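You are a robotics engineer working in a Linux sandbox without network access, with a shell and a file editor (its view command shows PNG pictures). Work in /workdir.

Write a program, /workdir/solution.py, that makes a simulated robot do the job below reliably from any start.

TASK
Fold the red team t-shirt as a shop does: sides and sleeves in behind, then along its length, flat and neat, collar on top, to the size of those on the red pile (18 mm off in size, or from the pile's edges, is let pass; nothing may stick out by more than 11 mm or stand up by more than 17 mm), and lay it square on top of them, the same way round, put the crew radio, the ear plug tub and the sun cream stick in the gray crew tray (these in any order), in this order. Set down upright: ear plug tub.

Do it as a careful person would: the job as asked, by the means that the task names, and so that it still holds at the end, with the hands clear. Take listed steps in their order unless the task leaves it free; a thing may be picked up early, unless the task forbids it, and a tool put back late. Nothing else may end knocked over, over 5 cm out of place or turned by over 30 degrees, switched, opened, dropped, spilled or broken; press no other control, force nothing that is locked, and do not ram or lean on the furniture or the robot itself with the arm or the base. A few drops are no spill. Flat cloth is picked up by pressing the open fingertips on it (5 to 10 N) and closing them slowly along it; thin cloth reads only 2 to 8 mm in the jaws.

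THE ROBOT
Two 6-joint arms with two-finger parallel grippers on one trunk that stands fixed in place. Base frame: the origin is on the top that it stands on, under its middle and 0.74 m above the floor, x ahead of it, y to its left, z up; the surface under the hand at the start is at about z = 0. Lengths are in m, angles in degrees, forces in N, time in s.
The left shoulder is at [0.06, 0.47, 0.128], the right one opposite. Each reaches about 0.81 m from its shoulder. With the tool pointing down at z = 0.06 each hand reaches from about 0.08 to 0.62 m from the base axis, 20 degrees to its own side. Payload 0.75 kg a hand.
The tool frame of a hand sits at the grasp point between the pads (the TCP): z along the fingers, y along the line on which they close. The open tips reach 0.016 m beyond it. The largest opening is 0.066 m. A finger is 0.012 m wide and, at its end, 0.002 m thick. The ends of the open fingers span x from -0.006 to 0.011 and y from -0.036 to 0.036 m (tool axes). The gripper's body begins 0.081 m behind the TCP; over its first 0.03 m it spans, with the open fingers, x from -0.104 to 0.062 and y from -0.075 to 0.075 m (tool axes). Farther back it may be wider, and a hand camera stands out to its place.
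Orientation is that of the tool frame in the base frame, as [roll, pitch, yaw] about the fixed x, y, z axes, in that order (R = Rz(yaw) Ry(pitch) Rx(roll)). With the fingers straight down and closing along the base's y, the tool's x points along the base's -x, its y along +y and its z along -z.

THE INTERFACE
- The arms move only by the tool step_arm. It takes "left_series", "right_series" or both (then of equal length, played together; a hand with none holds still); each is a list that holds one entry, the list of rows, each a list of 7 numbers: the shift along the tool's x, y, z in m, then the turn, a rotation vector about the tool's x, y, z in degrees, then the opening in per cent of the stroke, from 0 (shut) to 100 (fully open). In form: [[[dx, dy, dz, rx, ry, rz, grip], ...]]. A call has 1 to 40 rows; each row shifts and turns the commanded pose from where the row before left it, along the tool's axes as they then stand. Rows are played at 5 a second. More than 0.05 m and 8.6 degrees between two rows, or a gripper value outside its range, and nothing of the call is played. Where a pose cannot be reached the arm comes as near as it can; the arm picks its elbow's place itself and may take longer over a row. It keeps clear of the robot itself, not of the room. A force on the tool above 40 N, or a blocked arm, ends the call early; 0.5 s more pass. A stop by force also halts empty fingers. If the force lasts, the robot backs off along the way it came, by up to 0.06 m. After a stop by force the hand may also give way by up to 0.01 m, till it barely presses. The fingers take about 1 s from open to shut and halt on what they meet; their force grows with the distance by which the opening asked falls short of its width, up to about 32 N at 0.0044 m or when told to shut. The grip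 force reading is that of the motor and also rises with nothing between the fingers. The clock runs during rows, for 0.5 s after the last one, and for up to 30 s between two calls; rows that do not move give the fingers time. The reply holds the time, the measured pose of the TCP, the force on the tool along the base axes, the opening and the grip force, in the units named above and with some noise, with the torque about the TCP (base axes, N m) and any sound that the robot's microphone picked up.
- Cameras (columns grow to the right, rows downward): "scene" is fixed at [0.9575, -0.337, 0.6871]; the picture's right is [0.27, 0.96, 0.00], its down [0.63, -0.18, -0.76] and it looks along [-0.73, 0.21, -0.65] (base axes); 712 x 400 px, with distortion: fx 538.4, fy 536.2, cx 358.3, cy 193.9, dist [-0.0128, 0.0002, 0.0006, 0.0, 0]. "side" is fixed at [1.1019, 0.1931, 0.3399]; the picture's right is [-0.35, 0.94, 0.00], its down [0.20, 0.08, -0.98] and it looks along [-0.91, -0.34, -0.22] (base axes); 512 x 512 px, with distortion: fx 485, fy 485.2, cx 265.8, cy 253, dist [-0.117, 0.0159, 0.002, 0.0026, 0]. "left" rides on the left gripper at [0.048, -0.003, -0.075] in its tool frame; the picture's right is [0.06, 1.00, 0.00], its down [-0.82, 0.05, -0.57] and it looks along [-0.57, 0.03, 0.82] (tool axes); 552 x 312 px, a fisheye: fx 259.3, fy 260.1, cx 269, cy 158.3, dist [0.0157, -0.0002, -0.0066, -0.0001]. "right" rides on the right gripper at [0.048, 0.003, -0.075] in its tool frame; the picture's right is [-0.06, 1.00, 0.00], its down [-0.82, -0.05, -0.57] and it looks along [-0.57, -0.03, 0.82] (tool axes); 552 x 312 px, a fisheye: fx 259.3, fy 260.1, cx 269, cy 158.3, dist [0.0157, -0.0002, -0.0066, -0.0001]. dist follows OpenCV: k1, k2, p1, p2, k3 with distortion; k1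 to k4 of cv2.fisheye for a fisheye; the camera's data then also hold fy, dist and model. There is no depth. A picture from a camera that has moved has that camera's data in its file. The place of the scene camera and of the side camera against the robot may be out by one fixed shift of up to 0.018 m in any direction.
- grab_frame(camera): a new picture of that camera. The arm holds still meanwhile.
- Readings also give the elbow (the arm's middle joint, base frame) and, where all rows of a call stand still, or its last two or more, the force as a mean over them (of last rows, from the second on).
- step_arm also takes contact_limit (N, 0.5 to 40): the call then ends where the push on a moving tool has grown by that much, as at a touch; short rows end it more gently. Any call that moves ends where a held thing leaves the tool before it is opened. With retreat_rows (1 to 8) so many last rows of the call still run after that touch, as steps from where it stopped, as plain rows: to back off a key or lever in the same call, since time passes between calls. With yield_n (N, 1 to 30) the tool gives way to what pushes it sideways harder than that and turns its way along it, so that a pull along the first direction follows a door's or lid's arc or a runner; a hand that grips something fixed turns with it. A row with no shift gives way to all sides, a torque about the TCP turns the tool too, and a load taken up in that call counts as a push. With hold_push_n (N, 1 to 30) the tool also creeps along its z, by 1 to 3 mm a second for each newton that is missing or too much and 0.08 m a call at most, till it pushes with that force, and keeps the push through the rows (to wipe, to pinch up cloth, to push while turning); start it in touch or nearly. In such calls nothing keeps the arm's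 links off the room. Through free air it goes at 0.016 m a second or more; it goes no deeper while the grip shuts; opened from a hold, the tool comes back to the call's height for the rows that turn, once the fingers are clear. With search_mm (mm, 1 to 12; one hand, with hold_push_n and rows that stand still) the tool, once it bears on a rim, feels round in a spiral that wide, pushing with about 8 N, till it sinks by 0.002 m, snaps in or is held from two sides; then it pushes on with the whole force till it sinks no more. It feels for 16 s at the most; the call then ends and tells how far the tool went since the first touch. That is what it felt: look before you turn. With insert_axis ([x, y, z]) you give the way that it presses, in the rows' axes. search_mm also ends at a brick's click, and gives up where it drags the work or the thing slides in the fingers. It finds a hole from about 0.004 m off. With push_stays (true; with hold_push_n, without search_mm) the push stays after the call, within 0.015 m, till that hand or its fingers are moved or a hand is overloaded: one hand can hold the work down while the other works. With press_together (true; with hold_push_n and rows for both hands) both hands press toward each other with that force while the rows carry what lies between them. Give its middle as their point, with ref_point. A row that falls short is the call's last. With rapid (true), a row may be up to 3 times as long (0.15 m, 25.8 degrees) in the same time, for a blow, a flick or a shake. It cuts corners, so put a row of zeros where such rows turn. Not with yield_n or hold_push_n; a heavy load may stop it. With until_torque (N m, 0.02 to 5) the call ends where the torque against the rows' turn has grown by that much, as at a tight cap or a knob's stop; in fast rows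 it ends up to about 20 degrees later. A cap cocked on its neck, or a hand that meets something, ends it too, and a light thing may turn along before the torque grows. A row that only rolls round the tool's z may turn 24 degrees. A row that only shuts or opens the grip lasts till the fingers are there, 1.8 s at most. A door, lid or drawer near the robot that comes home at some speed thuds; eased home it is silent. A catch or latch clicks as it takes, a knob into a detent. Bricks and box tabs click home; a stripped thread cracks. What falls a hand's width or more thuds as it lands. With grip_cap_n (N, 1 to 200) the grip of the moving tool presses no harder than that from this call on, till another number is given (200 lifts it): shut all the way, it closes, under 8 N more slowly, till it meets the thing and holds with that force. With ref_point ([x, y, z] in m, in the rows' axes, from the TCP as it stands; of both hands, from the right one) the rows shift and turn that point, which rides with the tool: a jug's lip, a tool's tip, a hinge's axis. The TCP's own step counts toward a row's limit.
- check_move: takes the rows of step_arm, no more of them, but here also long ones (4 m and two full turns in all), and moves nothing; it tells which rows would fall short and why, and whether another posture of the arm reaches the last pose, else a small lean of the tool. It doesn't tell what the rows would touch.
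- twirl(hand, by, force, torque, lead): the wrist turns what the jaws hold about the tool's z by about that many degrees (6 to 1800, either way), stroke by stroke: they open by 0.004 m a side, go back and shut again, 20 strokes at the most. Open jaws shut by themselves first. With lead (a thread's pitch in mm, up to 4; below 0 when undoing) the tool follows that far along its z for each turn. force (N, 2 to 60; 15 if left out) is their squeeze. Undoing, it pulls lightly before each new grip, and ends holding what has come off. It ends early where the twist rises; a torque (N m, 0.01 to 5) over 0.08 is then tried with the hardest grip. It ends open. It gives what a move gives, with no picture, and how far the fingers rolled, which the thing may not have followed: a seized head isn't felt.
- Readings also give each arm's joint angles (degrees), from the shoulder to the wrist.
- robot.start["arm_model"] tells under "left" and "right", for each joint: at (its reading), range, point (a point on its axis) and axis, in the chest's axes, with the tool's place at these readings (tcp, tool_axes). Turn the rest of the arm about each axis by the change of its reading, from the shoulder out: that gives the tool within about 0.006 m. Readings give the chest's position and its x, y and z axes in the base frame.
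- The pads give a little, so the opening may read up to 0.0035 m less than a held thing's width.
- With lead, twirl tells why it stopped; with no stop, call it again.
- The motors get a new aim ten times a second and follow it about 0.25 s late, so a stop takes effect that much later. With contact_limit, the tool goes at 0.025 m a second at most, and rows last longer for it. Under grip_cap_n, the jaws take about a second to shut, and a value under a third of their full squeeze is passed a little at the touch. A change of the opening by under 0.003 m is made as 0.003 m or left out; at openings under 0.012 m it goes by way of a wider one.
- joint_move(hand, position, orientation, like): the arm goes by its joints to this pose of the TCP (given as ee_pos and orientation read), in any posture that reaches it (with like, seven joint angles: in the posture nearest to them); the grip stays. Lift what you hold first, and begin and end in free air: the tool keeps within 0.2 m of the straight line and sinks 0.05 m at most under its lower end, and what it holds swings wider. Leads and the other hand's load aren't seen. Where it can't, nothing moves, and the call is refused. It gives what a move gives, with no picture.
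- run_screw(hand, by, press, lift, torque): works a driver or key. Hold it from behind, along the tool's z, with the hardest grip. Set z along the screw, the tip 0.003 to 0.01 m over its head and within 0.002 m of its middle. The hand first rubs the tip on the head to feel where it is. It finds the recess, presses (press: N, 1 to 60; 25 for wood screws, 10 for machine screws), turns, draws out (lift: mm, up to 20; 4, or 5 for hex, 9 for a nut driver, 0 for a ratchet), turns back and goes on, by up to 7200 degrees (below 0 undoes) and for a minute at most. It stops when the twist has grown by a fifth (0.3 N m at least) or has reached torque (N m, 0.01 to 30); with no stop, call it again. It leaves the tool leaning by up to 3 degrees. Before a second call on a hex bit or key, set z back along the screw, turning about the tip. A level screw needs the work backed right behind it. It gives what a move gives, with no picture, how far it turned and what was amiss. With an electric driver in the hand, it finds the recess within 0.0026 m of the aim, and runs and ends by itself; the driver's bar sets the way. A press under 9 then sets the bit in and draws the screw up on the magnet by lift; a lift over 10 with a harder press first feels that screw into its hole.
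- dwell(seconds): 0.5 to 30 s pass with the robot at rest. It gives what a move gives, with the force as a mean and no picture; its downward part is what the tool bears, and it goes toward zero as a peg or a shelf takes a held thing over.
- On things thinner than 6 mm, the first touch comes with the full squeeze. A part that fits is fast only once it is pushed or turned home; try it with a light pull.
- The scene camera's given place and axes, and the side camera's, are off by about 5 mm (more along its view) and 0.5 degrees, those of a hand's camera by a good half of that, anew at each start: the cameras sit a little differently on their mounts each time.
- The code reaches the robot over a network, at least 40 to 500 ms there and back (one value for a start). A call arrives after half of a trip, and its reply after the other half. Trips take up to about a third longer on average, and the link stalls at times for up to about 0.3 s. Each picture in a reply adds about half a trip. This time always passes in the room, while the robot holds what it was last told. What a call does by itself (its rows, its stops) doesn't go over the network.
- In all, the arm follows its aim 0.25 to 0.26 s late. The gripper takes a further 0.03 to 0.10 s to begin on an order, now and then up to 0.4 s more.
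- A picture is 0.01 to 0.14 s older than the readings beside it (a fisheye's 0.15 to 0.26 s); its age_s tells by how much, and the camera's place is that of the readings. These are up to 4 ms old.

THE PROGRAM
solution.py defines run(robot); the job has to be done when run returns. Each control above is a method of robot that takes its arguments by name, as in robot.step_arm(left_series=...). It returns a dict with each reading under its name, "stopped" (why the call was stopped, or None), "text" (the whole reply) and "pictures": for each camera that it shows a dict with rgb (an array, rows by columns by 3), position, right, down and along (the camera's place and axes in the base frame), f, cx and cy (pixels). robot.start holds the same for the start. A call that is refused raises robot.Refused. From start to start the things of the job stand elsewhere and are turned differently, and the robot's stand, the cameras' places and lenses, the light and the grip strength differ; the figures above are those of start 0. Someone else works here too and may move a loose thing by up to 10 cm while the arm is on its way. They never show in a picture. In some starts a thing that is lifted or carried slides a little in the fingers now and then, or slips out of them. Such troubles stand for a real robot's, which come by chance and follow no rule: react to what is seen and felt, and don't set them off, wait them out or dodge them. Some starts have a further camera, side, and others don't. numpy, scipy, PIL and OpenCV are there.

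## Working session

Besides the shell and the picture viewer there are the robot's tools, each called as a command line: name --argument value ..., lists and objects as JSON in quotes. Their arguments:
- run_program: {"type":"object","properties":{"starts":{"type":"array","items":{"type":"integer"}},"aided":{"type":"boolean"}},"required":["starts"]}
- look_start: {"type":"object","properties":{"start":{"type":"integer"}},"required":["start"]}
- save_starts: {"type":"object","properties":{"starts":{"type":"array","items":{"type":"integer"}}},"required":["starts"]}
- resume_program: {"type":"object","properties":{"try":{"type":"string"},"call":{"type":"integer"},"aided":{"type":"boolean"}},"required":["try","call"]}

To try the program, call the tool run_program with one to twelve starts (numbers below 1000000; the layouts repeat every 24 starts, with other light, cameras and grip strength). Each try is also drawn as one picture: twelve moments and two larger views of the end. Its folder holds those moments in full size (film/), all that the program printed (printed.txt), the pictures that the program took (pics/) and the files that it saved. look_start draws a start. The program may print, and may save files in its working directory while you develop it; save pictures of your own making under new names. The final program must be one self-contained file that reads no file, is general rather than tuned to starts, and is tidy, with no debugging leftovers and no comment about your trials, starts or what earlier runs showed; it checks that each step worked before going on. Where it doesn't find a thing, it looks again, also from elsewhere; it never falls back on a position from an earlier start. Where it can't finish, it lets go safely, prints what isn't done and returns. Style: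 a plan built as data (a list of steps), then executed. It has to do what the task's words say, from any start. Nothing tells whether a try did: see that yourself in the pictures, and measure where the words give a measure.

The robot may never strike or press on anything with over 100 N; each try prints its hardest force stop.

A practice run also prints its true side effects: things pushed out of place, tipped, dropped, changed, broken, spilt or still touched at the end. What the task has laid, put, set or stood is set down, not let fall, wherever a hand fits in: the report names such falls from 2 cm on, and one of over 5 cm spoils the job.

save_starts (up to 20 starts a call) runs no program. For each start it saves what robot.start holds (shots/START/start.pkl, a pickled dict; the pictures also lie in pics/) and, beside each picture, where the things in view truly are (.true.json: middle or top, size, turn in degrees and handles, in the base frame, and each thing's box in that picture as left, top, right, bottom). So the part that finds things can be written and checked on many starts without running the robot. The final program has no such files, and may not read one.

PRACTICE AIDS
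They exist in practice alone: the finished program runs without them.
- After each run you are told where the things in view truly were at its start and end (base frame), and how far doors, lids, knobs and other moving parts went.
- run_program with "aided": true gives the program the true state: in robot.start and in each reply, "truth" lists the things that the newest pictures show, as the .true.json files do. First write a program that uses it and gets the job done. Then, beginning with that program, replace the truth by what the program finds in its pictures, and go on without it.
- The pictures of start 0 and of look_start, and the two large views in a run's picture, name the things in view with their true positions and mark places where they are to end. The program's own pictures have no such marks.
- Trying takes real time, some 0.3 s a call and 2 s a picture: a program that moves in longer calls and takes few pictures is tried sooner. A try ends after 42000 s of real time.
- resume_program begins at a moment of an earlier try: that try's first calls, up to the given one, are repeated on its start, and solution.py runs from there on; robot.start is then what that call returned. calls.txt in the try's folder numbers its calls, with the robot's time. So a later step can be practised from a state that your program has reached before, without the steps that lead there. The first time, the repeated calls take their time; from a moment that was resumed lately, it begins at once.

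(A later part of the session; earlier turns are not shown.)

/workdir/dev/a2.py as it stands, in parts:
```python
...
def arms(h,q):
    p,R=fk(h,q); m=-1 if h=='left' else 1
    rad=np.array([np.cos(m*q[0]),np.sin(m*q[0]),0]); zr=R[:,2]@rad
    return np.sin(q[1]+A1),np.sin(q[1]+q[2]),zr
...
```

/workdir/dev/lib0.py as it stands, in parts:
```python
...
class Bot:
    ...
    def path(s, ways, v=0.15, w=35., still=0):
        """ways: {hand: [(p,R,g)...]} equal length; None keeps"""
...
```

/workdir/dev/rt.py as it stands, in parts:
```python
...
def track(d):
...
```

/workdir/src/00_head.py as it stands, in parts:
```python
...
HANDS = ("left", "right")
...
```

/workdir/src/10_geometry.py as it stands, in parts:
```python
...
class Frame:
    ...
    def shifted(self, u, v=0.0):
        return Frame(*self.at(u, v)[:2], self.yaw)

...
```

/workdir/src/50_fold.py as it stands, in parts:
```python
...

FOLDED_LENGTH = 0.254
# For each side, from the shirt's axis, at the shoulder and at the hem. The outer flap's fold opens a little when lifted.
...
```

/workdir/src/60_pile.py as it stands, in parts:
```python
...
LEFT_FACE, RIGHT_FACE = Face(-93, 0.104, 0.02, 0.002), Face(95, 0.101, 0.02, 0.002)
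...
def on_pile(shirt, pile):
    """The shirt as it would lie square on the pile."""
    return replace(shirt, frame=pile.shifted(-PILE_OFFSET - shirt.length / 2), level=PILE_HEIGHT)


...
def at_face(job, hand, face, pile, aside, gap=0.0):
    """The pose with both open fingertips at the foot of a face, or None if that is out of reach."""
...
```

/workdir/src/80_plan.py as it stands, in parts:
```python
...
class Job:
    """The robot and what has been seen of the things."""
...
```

```bash
cd /workdir && cat src/60_pile.py src/80_plan.py src/90_run.py
```

```text
# ---------------------------------------------------------------- the pile
# The pile stands where only the left hand reaches. It is pushed to where both do, and back afterwards.

PILE_OUTLINE = prism([(-0.111, 0.092), (-0.088, 0.102), (0.02, 0.102), (0.110, 0.091), (0.116, 0.018), (0.106, -0.098),
                      (-0.04, -0.107), (-0.090, -0.106), (-0.100, -0.091), (-0.119, -0.091)], 0.008, 0.031)
PILE_HEIGHT = 0.041
PILE_OFFSET = 0.005             # of its outline's origin beyond the middle of its top
PILE_GAP = 0.031                # left between the shirt's fold and the pile
# A face to push on: the way in which that moves the pile, how far from its middle the fingertips then are,
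# how far before it they come down, and how far they clear the table. Higher up they climb the pile's sloping sides.
Face = namedtuple("Face", "way depth gap clearance")
LEFT_FACE, RIGHT_FACE = Face(-93, 0.104, 0.02, 0.002), Face(95, 0.101, 0.02, 0.002)
NEAR_FACE, FAR_FACE = Face(0, 0.122, 0.02, 0.0035), Face(178, 0.127, 0.03, 0.002)
# A push: its length, the way's bend (1/m) at its start and end, and by how many degrees the way slants to the face.
Push = namedtuple("Push", "length first last slant")
PUSH_STATIONS = 10
FETCHING_PUSH, RETURNING_PUSH = 0.12, 0.19      # the longest between two looks
TURNING_ARM = 0.011             # a push this far beside the middle bends the pile's way by 1/m
TIP_CORNERS = np.array([-0.002, 0.0085])        # along the tool's x
PILE_LOOKS = [(0.26, 0.45, 0.28, 0), (0.28, 0.28, 0.28, -10), (0.32, 0.58, 0.26, 10)]


def look_over(rig, frame, hand="left"):
    """A picture with all of the pile in it."""
    way = frame.at(0, 0) - rig.arms[hand].shoulder
    yaw, far = np.degrees(np.arctan2(way[1], way[0])), np.clip(np.hypot(*way[:2]) - 0.36, 0, 0.25)
    tip = frame.at(0, 0, 0.28 - 0.12 * far) - (0.08 + 0.36 * far) * heading(yaw)
    return look_from(rig, {hand: Pose(tip, tool_axes(yaw, 92 * far - 15), STROKE)})


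def on_pile(shirt, pile):
    """The shirt as it would lie square on the pile."""
    return replace(shirt, frame=pile.shifted(-PILE_OFFSET - shirt.length / 2), level=PILE_HEIGHT)


def fit_pile(job, views, guess):
    """Fit the pile's frame, by the shirt's outline once that lies on top."""
    if not job.shirt.level:
        return fit_place(views, RED, PILE_OUTLINE, guess)
    fit = fit_shirt(views, on_pile(job.shirt, guess))
    return fit._replace(values=fit.values.frame.shifted(PILE_OFFSET + fit.values.length / 2))


def find_pile(job):
    """Look down on the pile where it is thought to be, or else search for it."""
    rig = job.rig
    taken = [] if job.shirt.level else [job.shirt.outline()]
    for look in [None] * bool(job.pile) + PILE_LOOKS:
        guess = job.pile
        if look:
            views = look_from(rig, {"left": Pose(np.array(look[:3]), tool_axes(look[3], -10), STROKE)})
            guess, score = match_outline(views, RED, PILE_OUTLINE, range(-45, 46, 5), taken)
            if score < 0.45:
                continue
        fit = fit_pile(job, look_over(rig, guess), guess)
        if fit.seen > 0.45:
            job.pile = fit.values
            return job.pile
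    raise Failed("the pile is not to be seen")


def note_pile(job):
    job.pile_home = find_pile(job)
    job.rig.park(["left"])


def pushed_along(pile, face, push):
    """The frames through which a push on one face moves the pile."""
    share = np.linspace(0, 1, PUSH_STATIONS + 1)
    yaws = pile.yaw + np.degrees(push.length * (push.first * share + (push.last - push.first) * share ** 2 / 2))
    way = np.radians((yaws[1:] + yaws[:-1]) / 2 + face.way + push.slant)
    x, y = np.cumsum(np.c_[[pile.x, pile.y], np.stack([np.cos(way), np.sin(way)]) * push.length / PUSH_STATIONS], 1)
    return [Frame(*values) for values in zip(x, y, yaws)]


def plan_push(pile, face, cost):
    """The push whose frames have the least cost, the shorter and straighter the better."""
    def effort(values):
        push = Push(*values)
        return cost(pushed_along(pile, face, push)) + push.length * (1 + (push.first ** 2 + push.last ** 2) / 4 + push.slant ** 2 / 25)

    starts = [(length, first, last, 1) for length in np.arange(0.02, 0.55, 0.04) for first in (-3, -1, 1, 3) for last in (-3, -1, 1, 3)]
    bounds = [(0, 0.55), (-4, 4), (-4, 4), (-7, 7)]
    return Push(*optimize.minimize(effort, min(starts, key=effort), bounds=bounds, method="L-BFGS-B").x)


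def at_face(job, hand, face, pile, aside, gap=0.0):
    """The pose with both open fingertips at the foot of a face, or None if that is out of reach."""
    arm, yaw = job.rig.arms[hand], pile.yaw + face.way
    foot = pile.at(0, 0, face.clearance + job.push_lift) - (face.depth + gap) * heading(yaw) - aside * heading(yaw + 90)
    best_lean = 18 if face is LEFT_FACE and not job.shirt.level else 28
    for lean in sorted(range(8, 51, 2), key=lambda lean: abs(lean - best_lean)):
        axes = tool_axes(yaw - 180, -lean) if face is FAR_FACE else tool_axes(yaw, lean)
        pose = Pose(foot - min(TIP_CORNERS * axes[2, 0]) * UP, axes, STROKE)
        if arm.reaches(pose):
            return pose
    return None


def pushing_way(job, face, push):
    """The hand that gets farther with a push and its poses, from just before the face on. None if neither reaches."""
    frames = pushed_along(job.pile, face, push)
    best_aside = TURNING_ARM * (push.first + push.last) / 2 + face.depth * np.tan(np.radians(push.slant))
    for aside in np.clip(best_aside + np.array([0, -0.02, 0.02, -0.04, 0.04, -0.07, 0.07]), -0.05, 0.05):
        ways = {hand: list(takewhile(bool, [at_face(job, hand, face, frames[0], aside, face.gap)]
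                                     + [at_face(job, hand, face, frame, aside) for frame in frames])) for hand in HANDS}
        hand = max(HANDS, key=lambda hand: len(ways[hand]))
        if len(ways[hand]) > 3:
            return hand, ways[hand]
    return None


def push_pile(job, face, push, longest):
    """Do the first part of a push and look where the pile has got to."""
    rig, share = job.rig, min(1, longest / max(push.length, 0.001))
    push = push._replace(length=share * push.length + job.push_extra, last=push.first + share * (push.last - push.first))
    frames, found = pushed_along(job.pile, face, push), pushing_way(job, face, push)
    if not found:
        raise Failed("no hand reaches the side of the pile")
    hand, (start, *way) = found
    if hand == "right":
        rig.park(["left"])
    approach = [start._replace(tip=start.tip + rise * UP) for rise in (0.12, 0.03)]
    stop = rig.play(rig.route({hand: approach}, speed=0.2)) or rig.play(rig.route({hand: [start] + way}, speed=0.08))
    tip = rig.where(hand).tip
    caught = stop and np.linalg.norm(tip - start.tip) < face.gap + 0.03
    job.push_lift = min(job.push_lift + 0.002, 0.006) if caught else 0
    job.pile = frames[min(range(len(way)), key=lambda i: np.linalg.norm(way[i].tip - tip))]
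    back = -0.02 * heading(job.pile.yaw + face.way)
    rig.move({hand: [Pose(tip + back + 0.008 * UP), Pose(tip + back + 0.12 * UP)]}, speed=0.2)
    if hand == "right" or stop:
        rig.park([hand])
    fell_short = off_by(find_pile(job), frames[0], 0.002, 0.002, 1) < 1 and not stop
    job.push_extra = min(job.push_extra + 0.006, 0.018) if fell_short else 0


def fetch_pile(job):
    """Push the pile round the gathered shirt till it stands in line with it, just beyond its fold."""
    shirt = job.shirt
    job.pile_home = find_pile(job)
    goal = shirt.frame.shifted(shirt.length + PILE_GAP + 0.118)
    keep_clear = points_along(shirt.outline()[:, :2], 40)

    def crowding(frames):
        room = min((np.abs(pile.to_own(keep_clear)) - [0.118, 0.105]).max(1).min() for pile in frames[2::2])
        return (max(0, PILE_GAP - 0.007 - room) / 0.003) ** 2

    def toward(goal, *passes):
        return lambda frames: off_by(frames[-1], goal, *passes) + crowding(frames)

    corner = Frame(*goal.at(0.004, 0.265)[:2], goal.yaw + 4)
    for _ in range(16):
        along, aside = goal.to_own(job.pile.at(0, 0))
        if along < 0.045 and abs(aside) < 0.008 and abs(job.pile.yaw - goal.yaw) < 4.5:
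            return job.rig.park(["left"])
        if aside > 0.285:
            face, cost = LEFT_FACE, toward(corner, 0.04, 0.005, 4)
        elif aside > 0.22 and along < -0.005:
            face, cost = NEAR_FACE, toward(corner, 0.005, 0.03, 3)
        else:
            face, cost = LEFT_FACE if aside > 0 else RIGHT_FACE, toward(goal, 0.012, 0.004, 2)
        push_pile(job, face, plan_push(job.pile, face, cost), FETCHING_PUSH)
    raise Failed("the pile does not get in line with the shirt")


# The fold's way onto the pile, one point a row: along the pile from its middle, and the height.
# A flatter climb shoves the pile's top shirt along, and a steeper one lets the side folds fall open.
LAYING_STROKE = [(-0.152, 0.035), (-0.143, 0.062), (-0.128, 0.098), (-0.108, 0.14), (-0.083, 0.19), (-0.06, 0.237),
                 (-0.01, 0.212), (0.04, 0.168), (0.072, 0.125), (0.09, 0.092), (0.099, 0.074), (0.103, 0.06)]
GRIP_SLANT = 1.1                # of the line on which the fold is pinched, so that both halves hang in line from it


def check_on_pile(job, tolerance):
    """Look down on both sides of the shirt; its edges have to be this near to the pile's.

    From these places both ends look nearer than they are, for the pile's foot shows and the fold is round.
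    """
    views = look_from(job.rig, {hand: Pose(job.pile.at(-0.15, 0.11 * arm.side, 0.2), tool_axes(job.pile.yaw), STROKE)
                                for hand, arm in job.rig.arms.items()})
    job.rig.park()
    fit = fit_shirt(views, job.shirt)
    job.shirt = fit.values
    corners = job.pile.shifted(-PILE_OFFSET - 0.01).to_own(job.shirt.outline())
    if fit.seen < 0.5 or np.abs(np.r_[corners.max(0), -corners.min(0)] - [0.122, 0.1075] * 2).max() > tolerance:
        raise Failed("the shirt does not lie square on the pile")


def top_shirt_shift(job):
    """How far the pile's top shirt has been shoved along, by its far corners as the hands above them see them."""
    shifts, seen = np.arange(0, 0.04, 0.001), []
    for hand, arm in job.rig.arms.items():
        view = job.rig.look(hand)
        line = [[job.pile.at(0.109 + shift, 0.078 * arm.side, PILE_HEIGHT - 0.008) for shift in shifts]]
        seen.append(np.max(shifts * (view.sample(view.mask(RED), line) > 0.5)))
    return np.mean(seen)


def lay_on_pile(job):
    """Draw the fold up over the pile to its far edge. The near edge smooths out the lower half."""
    rig, shirt, pile = job.rig, job.shirt, job.pile
    room = shirt.frame.to_own(pile.at(-NEAR_FACE.depth, 0))[0]
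    line = shirt.frame.shifted(min(shirt.length - 0.014, room - 0.026))
    pinch(job, across(rig, shirt, replace(line, yaw=line.yaw + GRIP_SLANT), 0, CLOTH_Z + 0.004), 0.04)
    carry(rig, [across(rig, shirt, pile, along, z, 0.002) for along, z in LAYING_STROKE], rapid=True, speed=0.7, turn_speed=100)
    shift = top_shirt_shift(job)
    if shift > 0.005:
        job.pile, (along, z) = pile.shifted(shift), LAYING_STROKE[-1]
        carry(rig, [across(rig, shirt, pile, along + share * shift, z + rise, 0.002) for share, rise in ((0.5, 0.006), (1, 0))],
              speed=0.08)
    leave_fold(rig, heading(pile.yaw))
    job.shirt = on_pile(replace(shirt, edges=dict.fromkeys(shirt.edges, FOLDED_EDGE), skew=0), job.pile)
    check_on_pile(job, 0.035)


def smooth_shirt(job):
    """Stroke outward over both ends with the open fingertips, which lays down side folds that stand up."""
    rig, frame, z = job.rig, job.shirt.frame, PILE_HEIGHT + 0.024
    for u in (0.068, 0.19):
        way = [{hand: Pose(frame.at(u, arm.side * v, z + rise), tool_axes(frame.yaw - 90 * arm.side, 38), 0.06)
                for hand, arm in rig.arms.items()} for v, rise in ((0.06, 0.065), (0.06, 0.01), (0.06, 0), (0.135, 0), (0.17, 0.065))]
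        rig.move(in_turn(way[:2]), speed=TRAVEL)
        rig.move(in_turn(way[2:4]), speed=0.08)
        rig.move(in_turn(way[4:]), speed=TRAVEL)
    rig.park()
    check_on_pile(job, 0.018)


def return_pile(job):
    home = job.pile_home

    def cost(frames):
        return off_by(frames[-1], home, 0.008, 0.008, 4)

    for _ in range(16):
        if off_by(job.pile, home, 0.011, 0.011, 5) < 1:
            break
        beyond_reach = next((way for way in np.arange(0, 0.3, 0.01)
                             if at_face(job, "left", RIGHT_FACE, job.pile.shifted(0, way), 0, RIGHT_FACE.gap)), 0)
        if beyond_reach:
            face, push = RIGHT_FACE, Push(beyond_reach + 0.035, 0.6, 0.6, 3)
        else:
            # The near face lies under the shirt's loose ends, so it is pushed only where there is need.
            faces = [RIGHT_FACE, FAR_FACE, LEFT_FACE] + [NEAR_FACE] * int(home.to_own(job.pile.at(0, 0))[0] < -0.025)
            choices = [(face, plan_push(job.pile, face, cost)) for face in faces]
            face, push = min((choice for choice in choices if pushing_way(job, *choice)), default=(RIGHT_FACE, Push(0, 0, 0, 0)),
                             key=lambda choice: cost(pushed_along(job.pile, *choice)))
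            if cost(pushed_along(job.pile, face, push)) > cost([job.pile]) - 0.8:
                break
        # Close to the robot no hand gets at the near face, so the pile must not be pushed too far in.
        push_pile(job, face, push, max(0.025, 0.7 * push.length) if face is FAR_FACE else RETURNING_PUSH)
    job.rig.park(["left"])
    if np.hypot(job.pile.x - home.x, job.pile.y - home.y) > 0.04 or abs(job.pile.yaw - home.yaw) > 25:
        raise Failed("the pile is not back in its place")


# ---------------------------------------------------------------- the plan

@dataclass
class Job:
    """The robot and what has been seen of the things."""
    rig: Rig
    shirt: Shirt = None
    pile: Frame = None
    pile_home: Frame = None
    push_lift: float = 0.0          # of the fingertips, after they have caught on the table
    push_extra: float = 0.0         # added to the next push, after one that did not move the pile
    tray: Frame = None
    places: dict = field(default_factory=dict)


Step = namedtuple("Step", "name what action arguments needs")

PLAN = [
    Step("shirt", "find the open shirt", find_open_shirt, (), None),
    Step("pile", "find the pile", note_pile, (), "shirt"),
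    Step("right", "fold the right side and sleeve in behind", fold_side, (-1,), "pile"),
    Step("left", "fold the left side and sleeve in behind", fold_side, (1,), "right"),
    Step("length", "fold the shirt along its length", fold_length, (), "left"),
    Step("fetch", "bring the pile within reach of both hands", fetch_pile, (), "length"),
    Step("lay", "lay the shirt square on the pile", lay_on_pile, (), "fetch"),
    Step("smooth", "smooth the shirt flat and square on the pile", smooth_shirt, (), "lay"),
    Step("return", "push the pile back to its place", return_pile, (), "length"),
    Step("stick", "put the sun cream stick in the tray", put_in_tray, (STICK,), "shirt"),
    Step("tub", "stand the ear plug tub in the tray", put_in_tray, (TUB,), "shirt"),
    Step("radio", "put the crew radio in the tray", put_in_tray, (RADIO,), "shirt"),
    Step("tray", "see that all three are in the tray", check_tray, (), "shirt"),
]


def let_go(rig):
    """Lower what the hands hold, open them and bring them clear."""
    for hand, arm in rig.arms.items():
        try:
            if arm.pose.opening == 0 and rig.width(hand) >= CLOTH_IN_JAWS:
                rig.play(rig.route({hand: [Pose(arm.pose.tip * [1, 1, 0] + 0.01 * UP)]}, speed=0.05), contact_limit=12)
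            raise_hand(rig, hand)
            rig.jump(hand, arm.rest_pose)
        except (Failed, rig.robot.Refused) as trouble:
            print(f"The {hand} hand could not be brought clear: {trouble}")


def perform(job, step, tries=3):
    try:
        step.action(job, *step.arguments)
    except Moved:
        if tries == 1:
            raise
        perform(job, step, tries - 1)


def run(robot):
    job, done = Job(Rig(robot)), {None}
    for step in PLAN:
        if step.needs not in done:
            print(f"Not done: {step.what}")
            continue
        try:
            perform(job, step)
            done.add(step.name)
        except (Failed, robot.Refused) as trouble:
            print(f"Not done: {step.what} ({trouble})")
            let_go(job.rig)
```

```bash
cd /workdir && sed -i 's/^FOLDED_LENGTH = 0.254/FOLDED_LENGTH = 0.2525/' src/50_fold.py && cat src/[0-9]*.py > solution.py && python3 -c "import solution" && python3 -m pyflakes solution.py 2>/dev/null; cp solution.py dev/final_140.py; rm -rf src_old15; cp -r src src_old15; wc -l solution.py
```

```text
1506 solution.py
```

run_program --starts '[552,553,554,555,556,557,558,559,560,561,562,563]'

```text
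start 552: the program ran to its end; ended at 544 s after 249 calls; force stops 0; side effects: none; picture: runs/140_start552/film.png
truly, at the start (base frame, m): red team t-shirt middle [0.321, 0.1, 0.002], its own corners (two of the hem, then the upper outer ends) [[0.581, -0.082, 0.002], [0.581, 0.282, 0.003], [0.194, 0.374, 0.003], [0.194, -0.174, 0.003]], the middle of its top edge [0.097, 0.1, 0.002], 100% lying open; crew radio middle [0.506, -0.208, 0.015], turned 96.0 degrees; gray crew tray top [0.335, -0.3, 0.004], turned 90.0 degrees; ear plug tub middle [0.49, -0.286, 0.023], turned 103.0 degrees; sun cream stick middle [0.475, -0.392, 0.035], turned 111.0 degrees; gray crew tray middle [0.335, -0.3, 0.015], turned 90.0 degrees
truly, at the end (base frame, m): red team t-shirt middle [0.345, 0.556, 0.051], its own corners (two of the hem, then the upper outer ends) [[0.271, 0.444, 0.053], [0.215, 0.533, 0.052], [0.324, 0.499, 0.053], [0.291, 0.571, 0.05]], the middle of its top edge [0.239, 0.511, 0.049], 30% lying open; crew radio middle [0.318, -0.269, 0.019], turned 90.0 degrees; gray crew tray top [0.335, -0.3, 0.004], turned 90.0 degrees; ear plug tub middle [0.376, -0.342, 0.027], turned 113.0 degrees; sun cream stick middle [0.289, -0.347, 0.039], turned 121.0 degrees; gray crew tray middle [0.335, -0.3, 0.015], turned 90.0 degrees; folded team t-shirt middle [0.338, 0.549, 0.031], turned 120.0 degrees; folded team t-shirt middle [0.34, 0.549, 0.01], turned 118.0 degrees

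start 553: the program ran to its end; ended at 488 s after 243 calls; force stops 0; side effects: none; picture: runs/140_start553/film.png
truly, at the start (base frame, m): red team t-shirt middle [0.321, 0.05, 0.002], its own corners (two of the hem, then the upper outer ends) [[0.581, -0.132, 0.002], [0.581, 0.232, 0.003], [0.194, 0.324, 0.003], [0.194, -0.224, 0.003]], the middle of its top edge [0.097, 0.05, 0.002], 100% lying open; crew radio middle [0.417, -0.208, 0.015], turned 77.0 degrees; gray crew tray top [0.335, -0.35, 0.004], turned 90.0 degrees; ear plug tub middle [0.501, -0.335, 0.023], turned 73.0 degrees; sun cream stick middle [0.539, -0.415, 0.035], turned 76.0 degrees; gray crew tray middle [0.335, -0.35, 0.015], turned 90.0 degrees
truly, at the end (base frame, m): red team t-shirt middle [0.375, 0.499, 0.051], its own corners (two of the hem, then the upper outer ends) [[0.247, 0.428, 0.047], [0.247, 0.538, 0.052], [0.34, 0.432, 0.055], [0.331, 0.548, 0.051]], the middle of its top edge [0.263, 0.503, 0.048], 29% lying open; crew radio middle [0.318, -0.318, 0.019], turned 91.0 degrees; gray crew tray top [0.335, -0.35, 0.004], turned 90.0 degrees; ear plug tub middle [0.377, -0.394, 0.027], turned 113.0 degrees; sun cream stick middle [0.289, -0.399, 0.039], turned 97.0 degrees; folded team t-shirt middle [0.366, 0.495, 0.031], turned 96.0 degrees; gray crew tray middle [0.335, -0.35, 0.015], turned 90.0 degrees; folded team t-shirt middle [0.361, 0.491, 0.01], turned 94.0 degrees

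start 554: the program ran to its end; ended at 459 s after 264 calls; force stops 0; side effects: none; picture: runs/140_start554/film.png
truly, at the start (base frame, m): red team t-shirt middle [0.321, 0.0, 0.002], its own corners (two of the hem, then the upper outer ends) [[0.581, -0.182, 0.002], [0.581, 0.182, 0.003], [0.194, 0.274, 0.003], [0.194, -0.274, 0.003]], the middle of its top edge [0.097, 0.0, 0.002], 100% lying open; crew radio middle [0.384, -0.236, 0.015], turned 80.0 degrees; gray crew tray top [0.335, -0.4, 0.004], turned 90.0 degrees; ear plug tub middle [0.477, -0.397, 0.023], turned 66.0 degrees; sun cream stick middle [0.53, -0.316, 0.035], turned 85.0 degrees; gray crew tray middle [0.335, -0.4, 0.015], turned 90.0 degrees
truly, at the end (base frame, m): red team t-shirt middle [0.418, 0.401, 0.051], its own corners (two of the hem, then the upper outer ends) [[0.296, 0.346, 0.05], [0.294, 0.426, 0.055], [0.382, 0.334, 0.057], [0.376, 0.456, 0.051]], the middle of its top edge [0.303, 0.393, 0.049], 28% lying open; crew radio middle [0.318, -0.37, 0.019], turned 90.0 degrees; gray crew tray top [0.335, -0.4, 0.004], turned 90.0 degrees; ear plug tub middle [0.376, -0.446, 0.027], turned 56.0 degrees; sun cream stick middle [0.289, -0.45, 0.039], turned 95.0 degrees; folded team t-shirt middle [0.407, 0.404, 0.031], turned 94.0 degrees; folded team t-shirt middle [0.402, 0.4, 0.01], turned 93.0 degrees; gray crew tray middle [0.335, -0.4, 0.015], turned 90.0 degrees
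crew radio: it has been moved; trying again

start 555: the program ran to its end; ended at 432 s after 255 calls; force stops 0; side effects: none; picture: runs/140_start555/film.png
truly, at the start (base frame, m): red team t-shirt middle [0.321, 0.1, 0.002], its own corners (two of the hem, then the upper outer ends) [[0.581, -0.082, 0.002], [0.581, 0.282, 0.003], [0.194, 0.374, 0.003], [0.194, -0.174, 0.003]], the middle of its top edge [0.097, 0.1, 0.002], 100% lying open; crew radio middle [0.499, -0.222, 0.015], turned 85.0 degrees; gray crew tray top [0.335, -0.3, 0.004], turned 90.0 degrees; ear plug tub middle [0.527, -0.3, 0.023], turned 117.0 degrees; sun cream stick middle [0.49, -0.369, 0.035], turned 118.0 degrees; gray crew tray middle [0.335, -0.3, 0.015], turned 90.0 degrees
truly, at the end (base frame, m): red team t-shirt middle [0.419, 0.472, 0.052], its own corners (two of the hem, then the upper outer ends) [[0.299, 0.436, 0.052], [0.288, 0.501, 0.052], [0.381, 0.418, 0.055], [0.379, 0.53, 0.051]], the middle of its top edge [0.311, 0.482, 0.049], 27% lying open; crew radio middle [0.321, -0.266, 0.019], turned 90.0 degrees; gray crew tray top [0.335, -0.3, 0.004], turned 90.0 degrees; ear plug tub middle [0.374, -0.342, 0.027], turned 56.0 degrees; sun cream stick middle [0.288, -0.345, 0.039], turned 128.0 degrees; gray crew tray middle [0.335, -0.3, 0.015], turned 90.0 degrees; folded team t-shirt middle [0.41, 0.473, 0.031], turned 88.0 degrees; folded team t-shirt middle [0.41, 0.476, 0.01], turned 87.0 degrees

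start 556: the program ran to its end; ended at 444 s after 253 calls; force stops 0; side effects: none; picture: runs/140_start556/film.png
truly, at the start (base frame, m): red team t-shirt middle [0.321, 0.05, 0.002], its own corners (two of the hem, then the upper outer ends) [[0.581, -0.132, 0.002], [0.581, 0.232, 0.003], [0.194, 0.324, 0.003], [0.194, -0.224, 0.003]], the middle of its top edge [0.097, 0.05, 0.002], 100% lying open; crew radio middle [0.504, -0.226, 0.015], turned 84.0 degrees; gray crew tray top [0.335, -0.35, 0.004], turned 90.0 degrees; ear plug tub middle [0.504, -0.359, 0.023], turned 110.0 degrees; sun cream stick middle [0.48, -0.448, 0.035], turned 98.0 degrees; folded team t-shirt middle [0.397, 0.485, 0.031], turned 78.0 degrees; folded team t-shirt middle [0.399, 0.486, 0.01], turned 75.0 degrees; gray crew tray middle [0.335, -0.35, 0.015], turned 90.0 degrees
truly, at the end (base frame, m): red team t-shirt middle [0.407, 0.487, 0.052], its own corners (two of the hem, then the upper outer ends) [[0.274, 0.466, 0.051], [0.287, 0.547, 0.05], [0.357, 0.425, 0.059], [0.383, 0.552, 0.051]], the middle of its top edge [0.293, 0.494, 0.049], 28% lying open; crew radio middle [0.319, -0.318, 0.019], turned 90.0 degrees; gray crew tray top [0.335, -0.35, 0.004], turned 90.0 degrees; ear plug tub middle [0.377, -0.393, 0.027], turned 151.0 degrees; sun cream stick middle [0.289, -0.399, 0.039], turned 108.0 degrees; gray crew tray middle [0.335, -0.35, 0.015], turned 90.0 degrees; folded team t-shirt middle [0.397, 0.487, 0.031], turned 83.0 degrees; folded team t-shirt middle [0.395, 0.494, 0.01], turned 82.0 degrees

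start 557: the program ran to its end; ended at 477 s after 285 calls; force stops 0; side effects: none; picture: runs/140_start557/film.png
truly, at the start (base frame, m): red team t-shirt middle [0.321, 0.05, 0.002], its own corners (two of the hem, then the upper outer ends) [[0.581, -0.132, 0.002], [0.581, 0.232, 0.003], [0.194, 0.324, 0.003], [0.194, -0.224, 0.003]], the middle of its top edge [0.097, 0.05, 0.002], 100% lying open; crew radio middle [0.503, -0.244, 0.015], turned 109.0 degrees; gray crew tray top [0.335, -0.35, 0.004], turned 90.0 degrees; ear plug tub middle [0.556, -0.337, 0.023], turned 82.0 degrees; sun cream stick middle [0.512, -0.41, 0.035], turned 86.0 degrees; gray crew tray middle [0.335, -0.35, 0.015], turned 90.0 degrees
truly, at the end (base frame, m): red team t-shirt middle [0.402, 0.479, 0.051], its own corners (two of the hem, then the upper outer ends) [[0.284, 0.414, 0.051], [0.269, 0.499, 0.051], [0.375, 0.407, 0.055], [0.364, 0.532, 0.051]], the middle of its top edge [0.284, 0.465, 0.049], 27% lying open; crew radio middle [0.321, -0.321, 0.019], turned 90.0 degrees; gray crew tray top [0.335, -0.35, 0.004], turned 90.0 degrees; ear plug tub middle [0.378, -0.396, 0.027], turned 122.0 degrees; sun cream stick middle [0.29, -0.399, 0.039], turned 97.0 degrees; folded team t-shirt middle [0.39, 0.48, 0.031], turned 97.0 degrees; gray crew tray middle [0.335, -0.35, 0.015], turned 90.0 degrees; folded team t-shirt middle [0.388, 0.476, 0.01], turned 95.0 degrees
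crew radio: the move ended early: stopped in row 3 (right hand): the held thing left the tool; the commanded pose is now the measured one; trying again
crew radio: it has been moved; trying again

start 558: the program ran to its end; ended at 556 s after 294 calls; force stops 0; side effects: none; picture: runs/140_start558/film.png
truly, at the start (base frame, m): red team t-shirt middle [0.321, 0.05, 0.002], its own corners (two of the hem, then the upper outer ends) [[0.581, -0.132, 0.002], [0.581, 0.232, 0.003], [0.194, 0.324, 0.003], [0.194, -0.224, 0.003]], the middle of its top edge [0.097, 0.05, 0.002], 100% lying open; crew radio middle [0.505, -0.224, 0.015], turned 74.0 degrees; gray crew tray top [0.335, -0.35, 0.004], turned 90.0 degrees; ear plug tub middle [0.508, -0.324, 0.023], turned 78.0 degrees; sun cream stick middle [0.516, -0.421, 0.035], turned 109.0 degrees; folded team t-shirt middle [0.322, 0.493, 0.031], turned 117.0 degrees; folded team t-shirt middle [0.325, 0.491, 0.01], turned 115.0 degrees; gray crew tray middle [0.335, -0.35, 0.015], turned 90.0 degrees
truly, at the end (base frame, m): red team t-shirt middle [0.327, 0.501, 0.053], its own corners (two of the hem, then the upper outer ends) [[0.252, 0.398, 0.052], [0.198, 0.466, 0.053], [0.33, 0.427, 0.055], [0.267, 0.53, 0.05]], the middle of its top edge [0.226, 0.449, 0.049], 27% lying open; crew radio middle [0.319, -0.318, 0.019], turned 90.0 degrees; gray crew tray top [0.335, -0.35, 0.004], turned 90.0 degrees; ear plug tub middle [0.376, -0.393, 0.027], turned 67.0 degrees; sun cream stick middle [0.289, -0.397, 0.039], turned 120.0 degrees; folded team t-shirt middle [0.315, 0.497, 0.031], turned 120.0 degrees; folded team t-shirt middle [0.314, 0.497, 0.01], turned 120.0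 degrees; gray crew tray middle [0.335, -0.35, 0.015], turned 90.0 degrees
crew radio: the move ended early: stopped in row 3 (right hand): the held thing left the tool; the commanded pose is now the measured one; trying again

start 559: the program ran to its end; ended at 573 s after 282 calls; force stops 0; side effects: none; picture: runs/140_start559/film.png
truly, at the start (base frame, m): red team t-shirt middle [0.371, 0.05, 0.002], its own corners (two of the hem, then the upper outer ends) [[0.631, -0.132, 0.002], [0.631, 0.232, 0.003], [0.244, 0.324, 0.003], [0.244, -0.224, 0.003]], the middle of its top edge [0.147, 0.05, 0.002], 100% lying open; crew radio middle [0.572, -0.248, 0.015], turned 88.0 degrees; gray crew tray top [0.385, -0.35, 0.004], turned 90.0 degrees; ear plug tub middle [0.521, -0.332, 0.023], turned 91.0 degrees; sun cream stick middle [0.578, -0.406, 0.035], turned 102.0 degrees; folded team t-shirt middle [0.373, 0.471, 0.031], turned 110.0 degrees; folded team t-shirt middle [0.375, 0.464, 0.01], turned 108.0 degrees; gray crew tray middle [0.385, -0.35, 0.015], turned 90.0 degrees
truly, at the end (base frame, m): red team t-shirt middle [0.378, 0.479, 0.051], its own corners (two of the hem, then the upper outer ends) [[0.284, 0.393, 0.052], [0.24, 0.472, 0.054], [0.363, 0.402, 0.055], [0.32, 0.497, 0.05]], the middle of its top edge [0.273, 0.44, 0.048], 28% lying open; crew radio middle [0.369, -0.319, 0.019], turned 91.0 degrees; gray crew tray top [0.385, -0.35, 0.004], turned 90.0 degrees; ear plug tub middle [0.425, -0.392, 0.027], turned 131.0 degrees; sun cream stick middle [0.336, -0.398, 0.039], turned 112.0 degrees; folded team t-shirt middle [0.373, 0.473, 0.031], turned 113.0 degrees; folded team t-shirt middle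 [0.366, 0.471, 0.01], turned 112.0 degrees; gray crew tray middle [0.385, -0.35, 0.015], turned 90.0 degrees

start 560: the program ran to its end; ended at 473 s after 268 calls; force stops 0; side effects: none; picture: runs/140_start560/film.png
truly, at the start (base frame, m): red team t-shirt middle [0.321, 0.05, 0.002], its own corners (two of the hem, then the upper outer ends) [[0.581, -0.132, 0.002], [0.581, 0.232, 0.003], [0.194, 0.324, 0.003], [0.194, -0.224, 0.003]], the middle of its top edge [0.097, 0.05, 0.002], 100% lying open; crew radio middle [0.502, -0.259, 0.015], turned 82.0 degrees; gray crew tray top [0.335, -0.35, 0.004], turned 90.0 degrees; ear plug tub middle [0.541, -0.353, 0.023], turned 69.0 degrees; sun cream stick middle [0.482, -0.428, 0.035], turned 88.0 degrees; folded team t-shirt middle [0.359, 0.476, 0.031], turned 70.0 degrees; folded team t-shirt middle [0.36, 0.47, 0.01], turned 67.0 degrees; gray crew tray middle [0.335, -0.35, 0.015], turned 90.0 degrees
truly, at the end (base frame, m): red team t-shirt middle [0.373, 0.479, 0.052], its own corners (two of the hem, then the upper outer ends) [[0.24, 0.467, 0.051], [0.272, 0.547, 0.051], [0.322, 0.417, 0.057], [0.355, 0.543, 0.052]], the middle of its top edge [0.263, 0.512, 0.049], 27% lying open; crew radio middle [0.32, -0.318, 0.019], turned 90.0 degrees; gray crew tray top [0.335, -0.35, 0.004], turned 90.0 degrees; ear plug tub middle [0.376, -0.394, 0.027], turned 29.0 degrees; sun cream stick middle [0.29, -0.399, 0.039], turned 98.0 degrees; folded team t-shirt middle [0.37, 0.479, 0.031], turned 76.0 degrees; gray crew tray middle [0.335, -0.35, 0.015], turned 90.0 degrees; folded team t-shirt middle [0.369, 0.487, 0.01], turned 75.0 degrees

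start 561: the program ran to its end; ended at 452 s after 256 calls; force stops 0; side effects: none; picture: runs/140_start561/film.png
truly, at the start (base frame, m): red team t-shirt middle [0.371, 0.1, 0.002], its own corners (two of the hem, then the upper outer ends) [[0.631, -0.082, 0.002], [0.631, 0.282, 0.003], [0.244, 0.374, 0.003], [0.244, -0.174, 0.003]], the middle of its top edge [0.147, 0.1, 0.002], 100% lying open; crew radio middle [0.572, -0.193, 0.015], turned 92.0 degrees; gray crew tray top [0.385, -0.3, 0.004], turned 90.0 degrees; ear plug tub middle [0.528, -0.337, 0.023], turned 80.0 degrees; sun cream stick middle [0.548, -0.406, 0.035], turned 70.0 degrees; folded team t-shirt middle [0.359, 0.529, 0.031], turned 73.0 degrees; folded team t-shirt middle [0.36, 0.527, 0.01], turned 71.0 degrees; gray crew tray middle [0.385, -0.3, 0.015], turned 90.0 degrees
truly, at the end (base frame, m): red team t-shirt middle [0.381, 0.53, 0.052], its own corners (two of the hem, then the upper outer ends) [[0.246, 0.511, 0.05], [0.27, 0.607, 0.049], [0.334, 0.468, 0.055], [0.356, 0.602, 0.051]], the middle of its top edge [0.272, 0.562, 0.049], 28% lying open; crew radio middle [0.366, -0.268, 0.019], turned 90.0 degrees; gray crew tray top [0.385, -0.3, 0.004], turned 90.0 degrees; ear plug tub middle [0.425, -0.345, 0.027], turned 70.0 degrees; sun cream stick middle [0.338, -0.348, 0.039], turned 110.0 degrees; folded team t-shirt middle [0.367, 0.529, 0.031], turned 79.0 degrees; gray crew tray middle [0.385, -0.3, 0.015], turned 90.0 degrees; folded team t-shirt middle [0.365, 0.537, 0.01], turned 79.0 degrees

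start 562: the program ran to its end; ended at 481 s after 243 calls; force stops 0; side effects: none; picture: runs/140_start562/film.png
truly, at the start (base frame, m): red team t-shirt middle [0.321, 0.05, 0.002], its own corners (two of the hem, then the upper outer ends) [[0.581, -0.132, 0.002], [0.581, 0.232, 0.003], [0.194, 0.324, 0.003], [0.194, -0.224, 0.003]], the middle of its top edge [0.097, 0.05, 0.002], 100% lying open; crew radio middle [0.517, -0.218, 0.015], turned 97.0 degrees; gray crew tray top [0.335, -0.35, 0.004], turned 90.0 degrees; ear plug tub middle [0.475, -0.324, 0.023], turned 108.0 degrees; sun cream stick middle [0.548, -0.419, 0.035], turned 105.0 degrees; gray crew tray middle [0.335, -0.35, 0.015], turned 90.0 degrees
truly, at the end (base frame, m): red team t-shirt middle [0.4, 0.487, 0.051], its own corners (two of the hem, then the upper outer ends) [[0.299, 0.402, 0.052], [0.258, 0.504, 0.045], [0.363, 0.412, 0.056], [0.35, 0.528, 0.051]], the middle of its top edge [0.29, 0.458, 0.049], 28% lying open; crew radio middle [0.321, -0.321, 0.019], turned 90.0 degrees; gray crew tray top [0.335, -0.35, 0.004], turned 90.0 degrees; ear plug tub middle [0.375, -0.395, 0.027], turned 98.0 degrees; sun cream stick middle [0.288, -0.4, 0.039], turned 99.0 degrees; folded team t-shirt middle [0.396, 0.477, 0.031], turned 112.0 degrees; gray crew tray middle [0.335, -0.35, 0.015], turned 90.0 degrees; folded team t-shirt middle [0.392, 0.475, 0.01], turned 111.0 degrees

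start 563: the program ran to its end; ended at 442 s after 225 calls; force stops 0; side effects: te pile was pushed out of place; picture: runs/140_start563/film.png
truly, at the start (base frame, m): red team t-shirt middle [0.321, 0.1, 0.002], its own corners (two of the hem, then the upper outer ends) [[0.581, -0.082, 0.002], [0.581, 0.282, 0.003], [0.194, 0.374, 0.003], [0.194, -0.174, 0.003]], the middle of its top edge [0.097, 0.1, 0.002], 100% lying open; crew radio middle [0.523, -0.219, 0.015], turned 91.0 degrees; gray crew tray top [0.335, -0.3, 0.004], turned 90.0 degrees; ear plug tub middle [0.53, -0.288, 0.023], turned 92.0 degrees; sun cream stick middle [0.504, -0.351, 0.035], turned 94.0 degrees; gray crew tray middle [0.335, -0.3, 0.015], turned 90.0 degrees
truly, at the end (base frame, m): red team t-shirt middle [0.475, 0.173, 0.052], its own corners (two of the hem, then the upper outer ends) [[0.371, 0.083, 0.049], [0.342, 0.179, 0.052], [0.451, 0.105, 0.055], [0.43, 0.206, 0.051]], the middle of its top edge [0.366, 0.155, 0.047], 29% lying open; crew radio middle [0.319, -0.267, 0.019], turned 90.0 degrees; gray crew tray top [0.335, -0.3, 0.004], turned 90.0 degrees; ear plug tub middle [0.376, -0.343, 0.027], turned 82.0 degrees; sun cream stick middle [0.289, -0.348, 0.039], turned 94.0 degrees; gray crew tray middle [0.335, -0.3, 0.015], turned 90.0 degrees; folded team t-shirt middle [0.462, 0.17, 0.031], turned 103.0 degrees; folded team t-shirt middle [0.46, 0.167, 0.01], turned 101.0 degrees
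Not done: push the pile back to its place (no hand reaches the side of the pile)
```

```bash
cd /workdir; sed -n 135,185p runs/140_start563/calls.txt | cut -c1-200; cat dev/rt.py
```

```text
135 281.9 s step_arm
136 284.1 s step_arm
137 285.4 s step_arm
138 287.5 s step_arm
139 290.0 s step_arm
140 291.3 s step_arm
141 295.2 s step_arm
142 297.8 s step_arm
143 298.2 s grab_frame
144 298.7 s grab_frame
145 301.2 s step_arm
146 302.4 s step_arm
147 306.9 s step_arm
148 310.2 s step_arm
149 312.0 s step_arm
150 316.2 s step_arm
151 318.8 s step_arm
152 319.1 s grab_frame
153 321.6 s step_arm
154 326.3 s step_arm
155 328.7 s step_arm
156 330.4 s step_arm
157 334.7 s step_arm
158 337.2 s step_arm
159 337.6 s grab_frame
160 339.4 s step_arm
161 340.5 s step_arm
162 342.3 s joint_move
163 343.8 s step_arm
164 344.9 s step_arm
165 345.9 s joint_move
166 347.6 s step_arm
167 348.0 s grab_frame
168 350.9 s step_arm
169 352.4 s step_arm
170 352.8 s grab_frame
171 355.2 s step_arm
172 355.5 s grab_frame
173 358.1 s step_arm
174 361.2 s step_arm
175 361.6 s grab_frame
176 363.3 s step_arm
177 363.7 s grab_frame
178 366.8 s step_arm
179 369.1 s step_arm
180 370.8 s step_arm
181 372.5 s step_arm
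182 374.6 s step_arm
183 374.9 s grab_frame
184 377.1 s step_arm
185 377.5 s grab_frame
# rt.py RUN..: return track as the program fits it (shirt outline), relative to home
import sys; sys.path.insert(0,'/workdir/dev')
from rp import *
from multiprocessing import Pool
def track(d):
    rig,views=load(d)
    pairs=[(a,b) for a,b in zip(views,views[1:]) if a.camera=='left' and b.camera=='right' and b.n==a.n+1 and abs(tip(a)[1]-tip(b)[1])<8 and abs(tip(a)[0][2]-.2)<.012 and a.n>100]
    hv=[v for v in views[19:] if v.camera=='left'][1]
    q,_=match_outline([hv],RED,PILE_OUTLINE,range(-45,46,5),[Shirt(Frame(*rig.open)).outline()]); home=fit_place([hv],RED,PILE_OUTLINE,q).values
    a,b=pairs[-1]; g=Frame(*((tip(a)[0]+tip(b)[0])/2)[:2],(tip(a)[1]+tip(b)[1])/2).shifted(.15)
    S=fit_shirt([a,b],on_pile(Shirt(g,.244,{1:FOLDED_EDGE,-1:FOLDED_EDGE}),g)).values; T=[g]
    for v in views:
        if v.camera=='left' and v.n>b.n:
            q,_=match_outline([v],RED,PILE_OUTLINE,range(-45,46,5)); f=fit_shirt([v],on_pile(S,q)).values; T.append(f.frame.shifted(PILE_OFFSET+f.length/2))
    return rig,S,home,T
def one(d):
    try:
        rig,S,home,T=track(d)
        return f"{d[-3:]} home {fr(home)} n {len(T)-1} err {mm(home.to_own(T[-1].at(0,0)))} {T[-1].yaw-home.yaw:.0f} | "+' '.join(f'{f.x*1e3:.0f},{f.y*1e3:.0f},{f.yaw:.0f}' for f in T)
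    except Exception as e: return f'{d[-3:]} {e!r}'
if __name__=='__main__':
    print(*Pool(4).map(one,[d for a in sys.argv[1:] for d in sorted(glob.glob(f'/workdir/runs/{a}*'))]),sep='\n')
```

View /workdir/runs/140_start563/film.png

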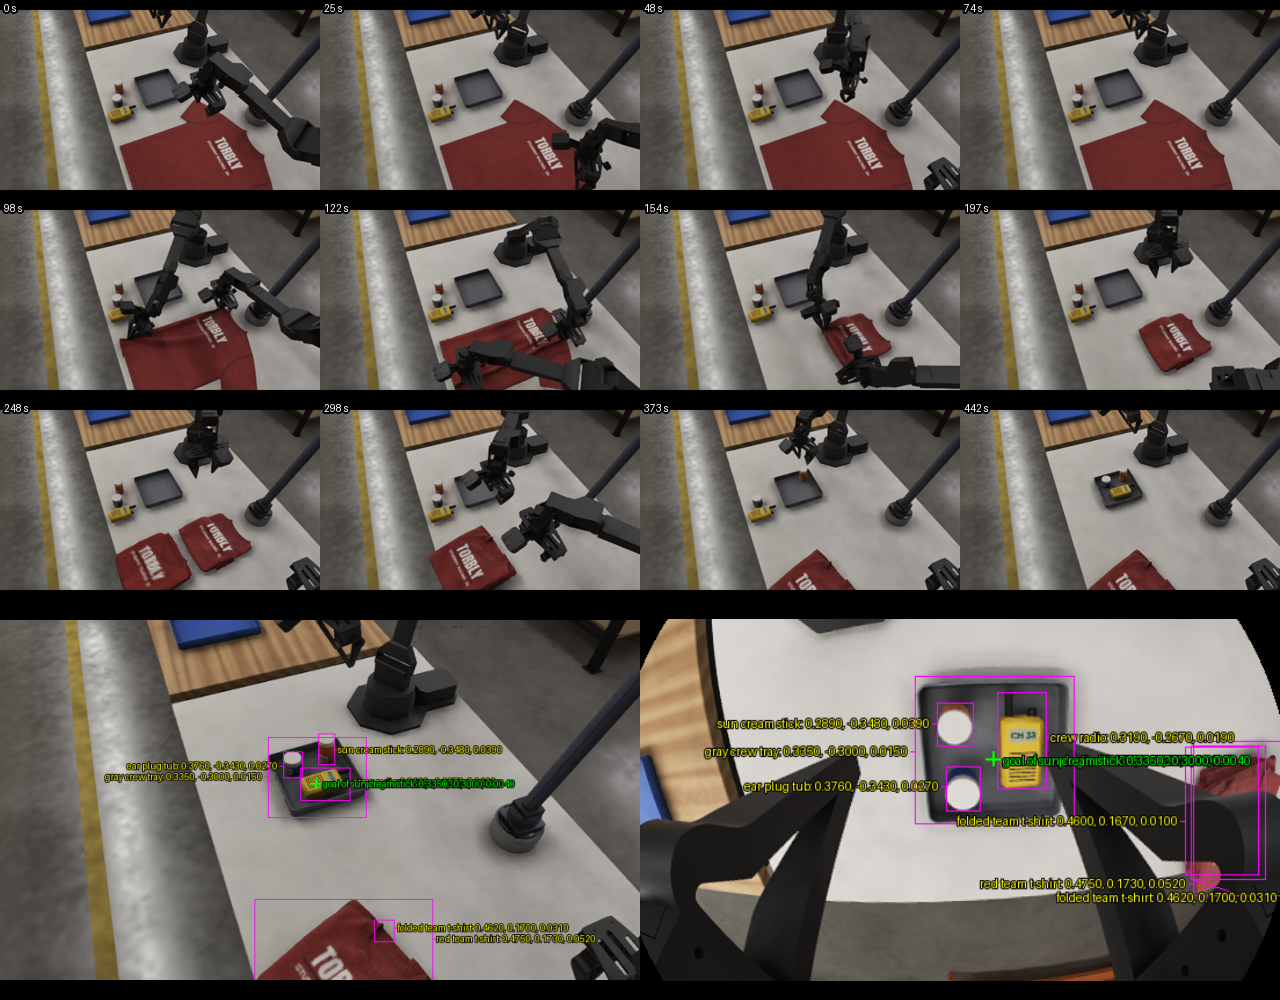

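```bash
cd /workdir && export OMP_NUM_THREADS=1 && python3 dev/rt.py 140 && cat > dev/rr.py <<'E'
import sys; sys.path.insert(0,'/workdir/dev')
from rt import *
rig,S,home,T=track('/workdir/runs/140_start563')
job=Job(rig); job.shirt=on_pile(S,T[-1]); job.pile=T[-1]; job.pile_home=home
print(T[-1], {h:np.round(a.errors[:9],3) for h,a in rig.arms.items()})
for hand in HANDS:
    for aside in (-0.05,-0.02,0,0.02,0.05):
        print(hand,aside,''.join('x' if at_face(job,hand,RIGHT_FACE,job.pile.shifted(0,w),aside,0) else '.' for w in np.arange(-0.1,0.2,0.01)))
br=next((way for way in np.arange(0, 0.3, 0.01) if at_face(job, "left", RIGHT_FACE, job.pile.shifted(0, way), 0, RIGHT_FACE.gap)), 0)
print(br)
import pickle; pickle.dump((S,home,T),open('/tmp/t563.pkl','wb'))
E
python3 dev/rr.py
```

```text
552 home (343,547,27.8) n 6 err [-4, 8] 1 | 491,40,3 472,136,8 466,164,11 461,186,12 454,217,7 404,411,19 336,552,29
553 home (359,491,1.1) n 6 err [3, 6] 2 | 477,38,-3 464,170,1 461,208,1 423,401,9 392,511,6 362,507,5 362,497,3
554 home (409,402,-0.8) n 7 err [0, -1] 5 | 494,-8,-0 467,157,6 464,175,8 460,197,9 452,260,-2 432,404,3 407,405,5 409,401,4
555 home (411,475,-1.5) n 7 err [-3, 0] 0 | 503,26,-3 488,140,3 485,168,6 481,213,-0 479,270,-1 445,454,6 411,457,3 409,475,-1
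556 home (395,490,-12.2) n 8 err [-4, -2] 6 | 478,31,-4 466,182,1 465,203,2 459,253,2 429,440,-1 427,493,-7 400,494,-5 398,487,-6 390,489,-7
557 home (383,479,4.3) n 8 err [1, 0] 4 | 504,27,-2 489,137,4 486,163,6 483,182,7 480,203,3 478,265,-7 443,453,16 392,449,12 384,479,8
558 home (322,495,27.4) n 12 err [-5, 2] 3 | 506,30,-2 489,141,2 488,167,2 485,196,3 484,271,-13 439,456,26 368,545,37 331,514,38 311,500,38 322,488,36 316,496,33 321,490,32 317,495,30
559 home (374,476,20.2) n 11 err [-4, 2] 5 | 515,33,0 495,127,4 491,158,6 486,206,-2 484,267,-2 427,455,24 400,501,27 379,488,28 365,481,30 371,473,28 365,483,26 370,476,25
560 home (354,477,-20.8) n 9 err [2, 1] 5 | 485,32,-2 466,158,1 464,174,1 464,201,1 461,262,-3 426,448,5 359,453,-5 359,481,-12 356,470,-13 357,477,-16
561 home (367,528,-17.1) n 7 err [7, 3] 3 | 480,38,-2 467,174,-1 465,196,-2 466,220,-4 433,415,7 413,543,-7 380,545,-10 375,528,-14
562 home (404,476,17.3) n 6 err [-3, 9] -1 | 479,46,-1 461,184,0 459,202,-3 442,404,5 415,491,12 397,488,17 399,483,16
563 home (421,494,5.2) n 2 err [10, -324] 11 | 494,44,5 476,117,11 460,172,16
Frame(x=np.float64(0.46034608627533224), y=np.float64(0.17217559559375906), yaw=np.float64(15.855615151283377)) {'left': array([-0.263, -0.398,  0.968,  0.228, -1.701, -1.919,  0.002, -0.002,  0.001]), 'right': array([ 0.756,  0.09 , -0.405, -2.711, -0.76 , -3.712, -0.005,  0.002, -0.002])}
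left -0.05 ...........xxxxxxxxxxxxxxxxxxxx
left -0.02 ............xxxxxxxxxxxxxxxxxxx
left 0 .............xxxxxxxxxxxxxxxxxx
left 0.02 ..............xxxxxxxxxxxxxxxxx
left 0.05 ................xxxxxxxxxxxxxxx
right -0.05 xxxxxxxxxxxx...................
right -0.02 xxxx...........................
right 0 ...............................
right 0.02 ...............................
right 0.05 ...............................
0.05
```

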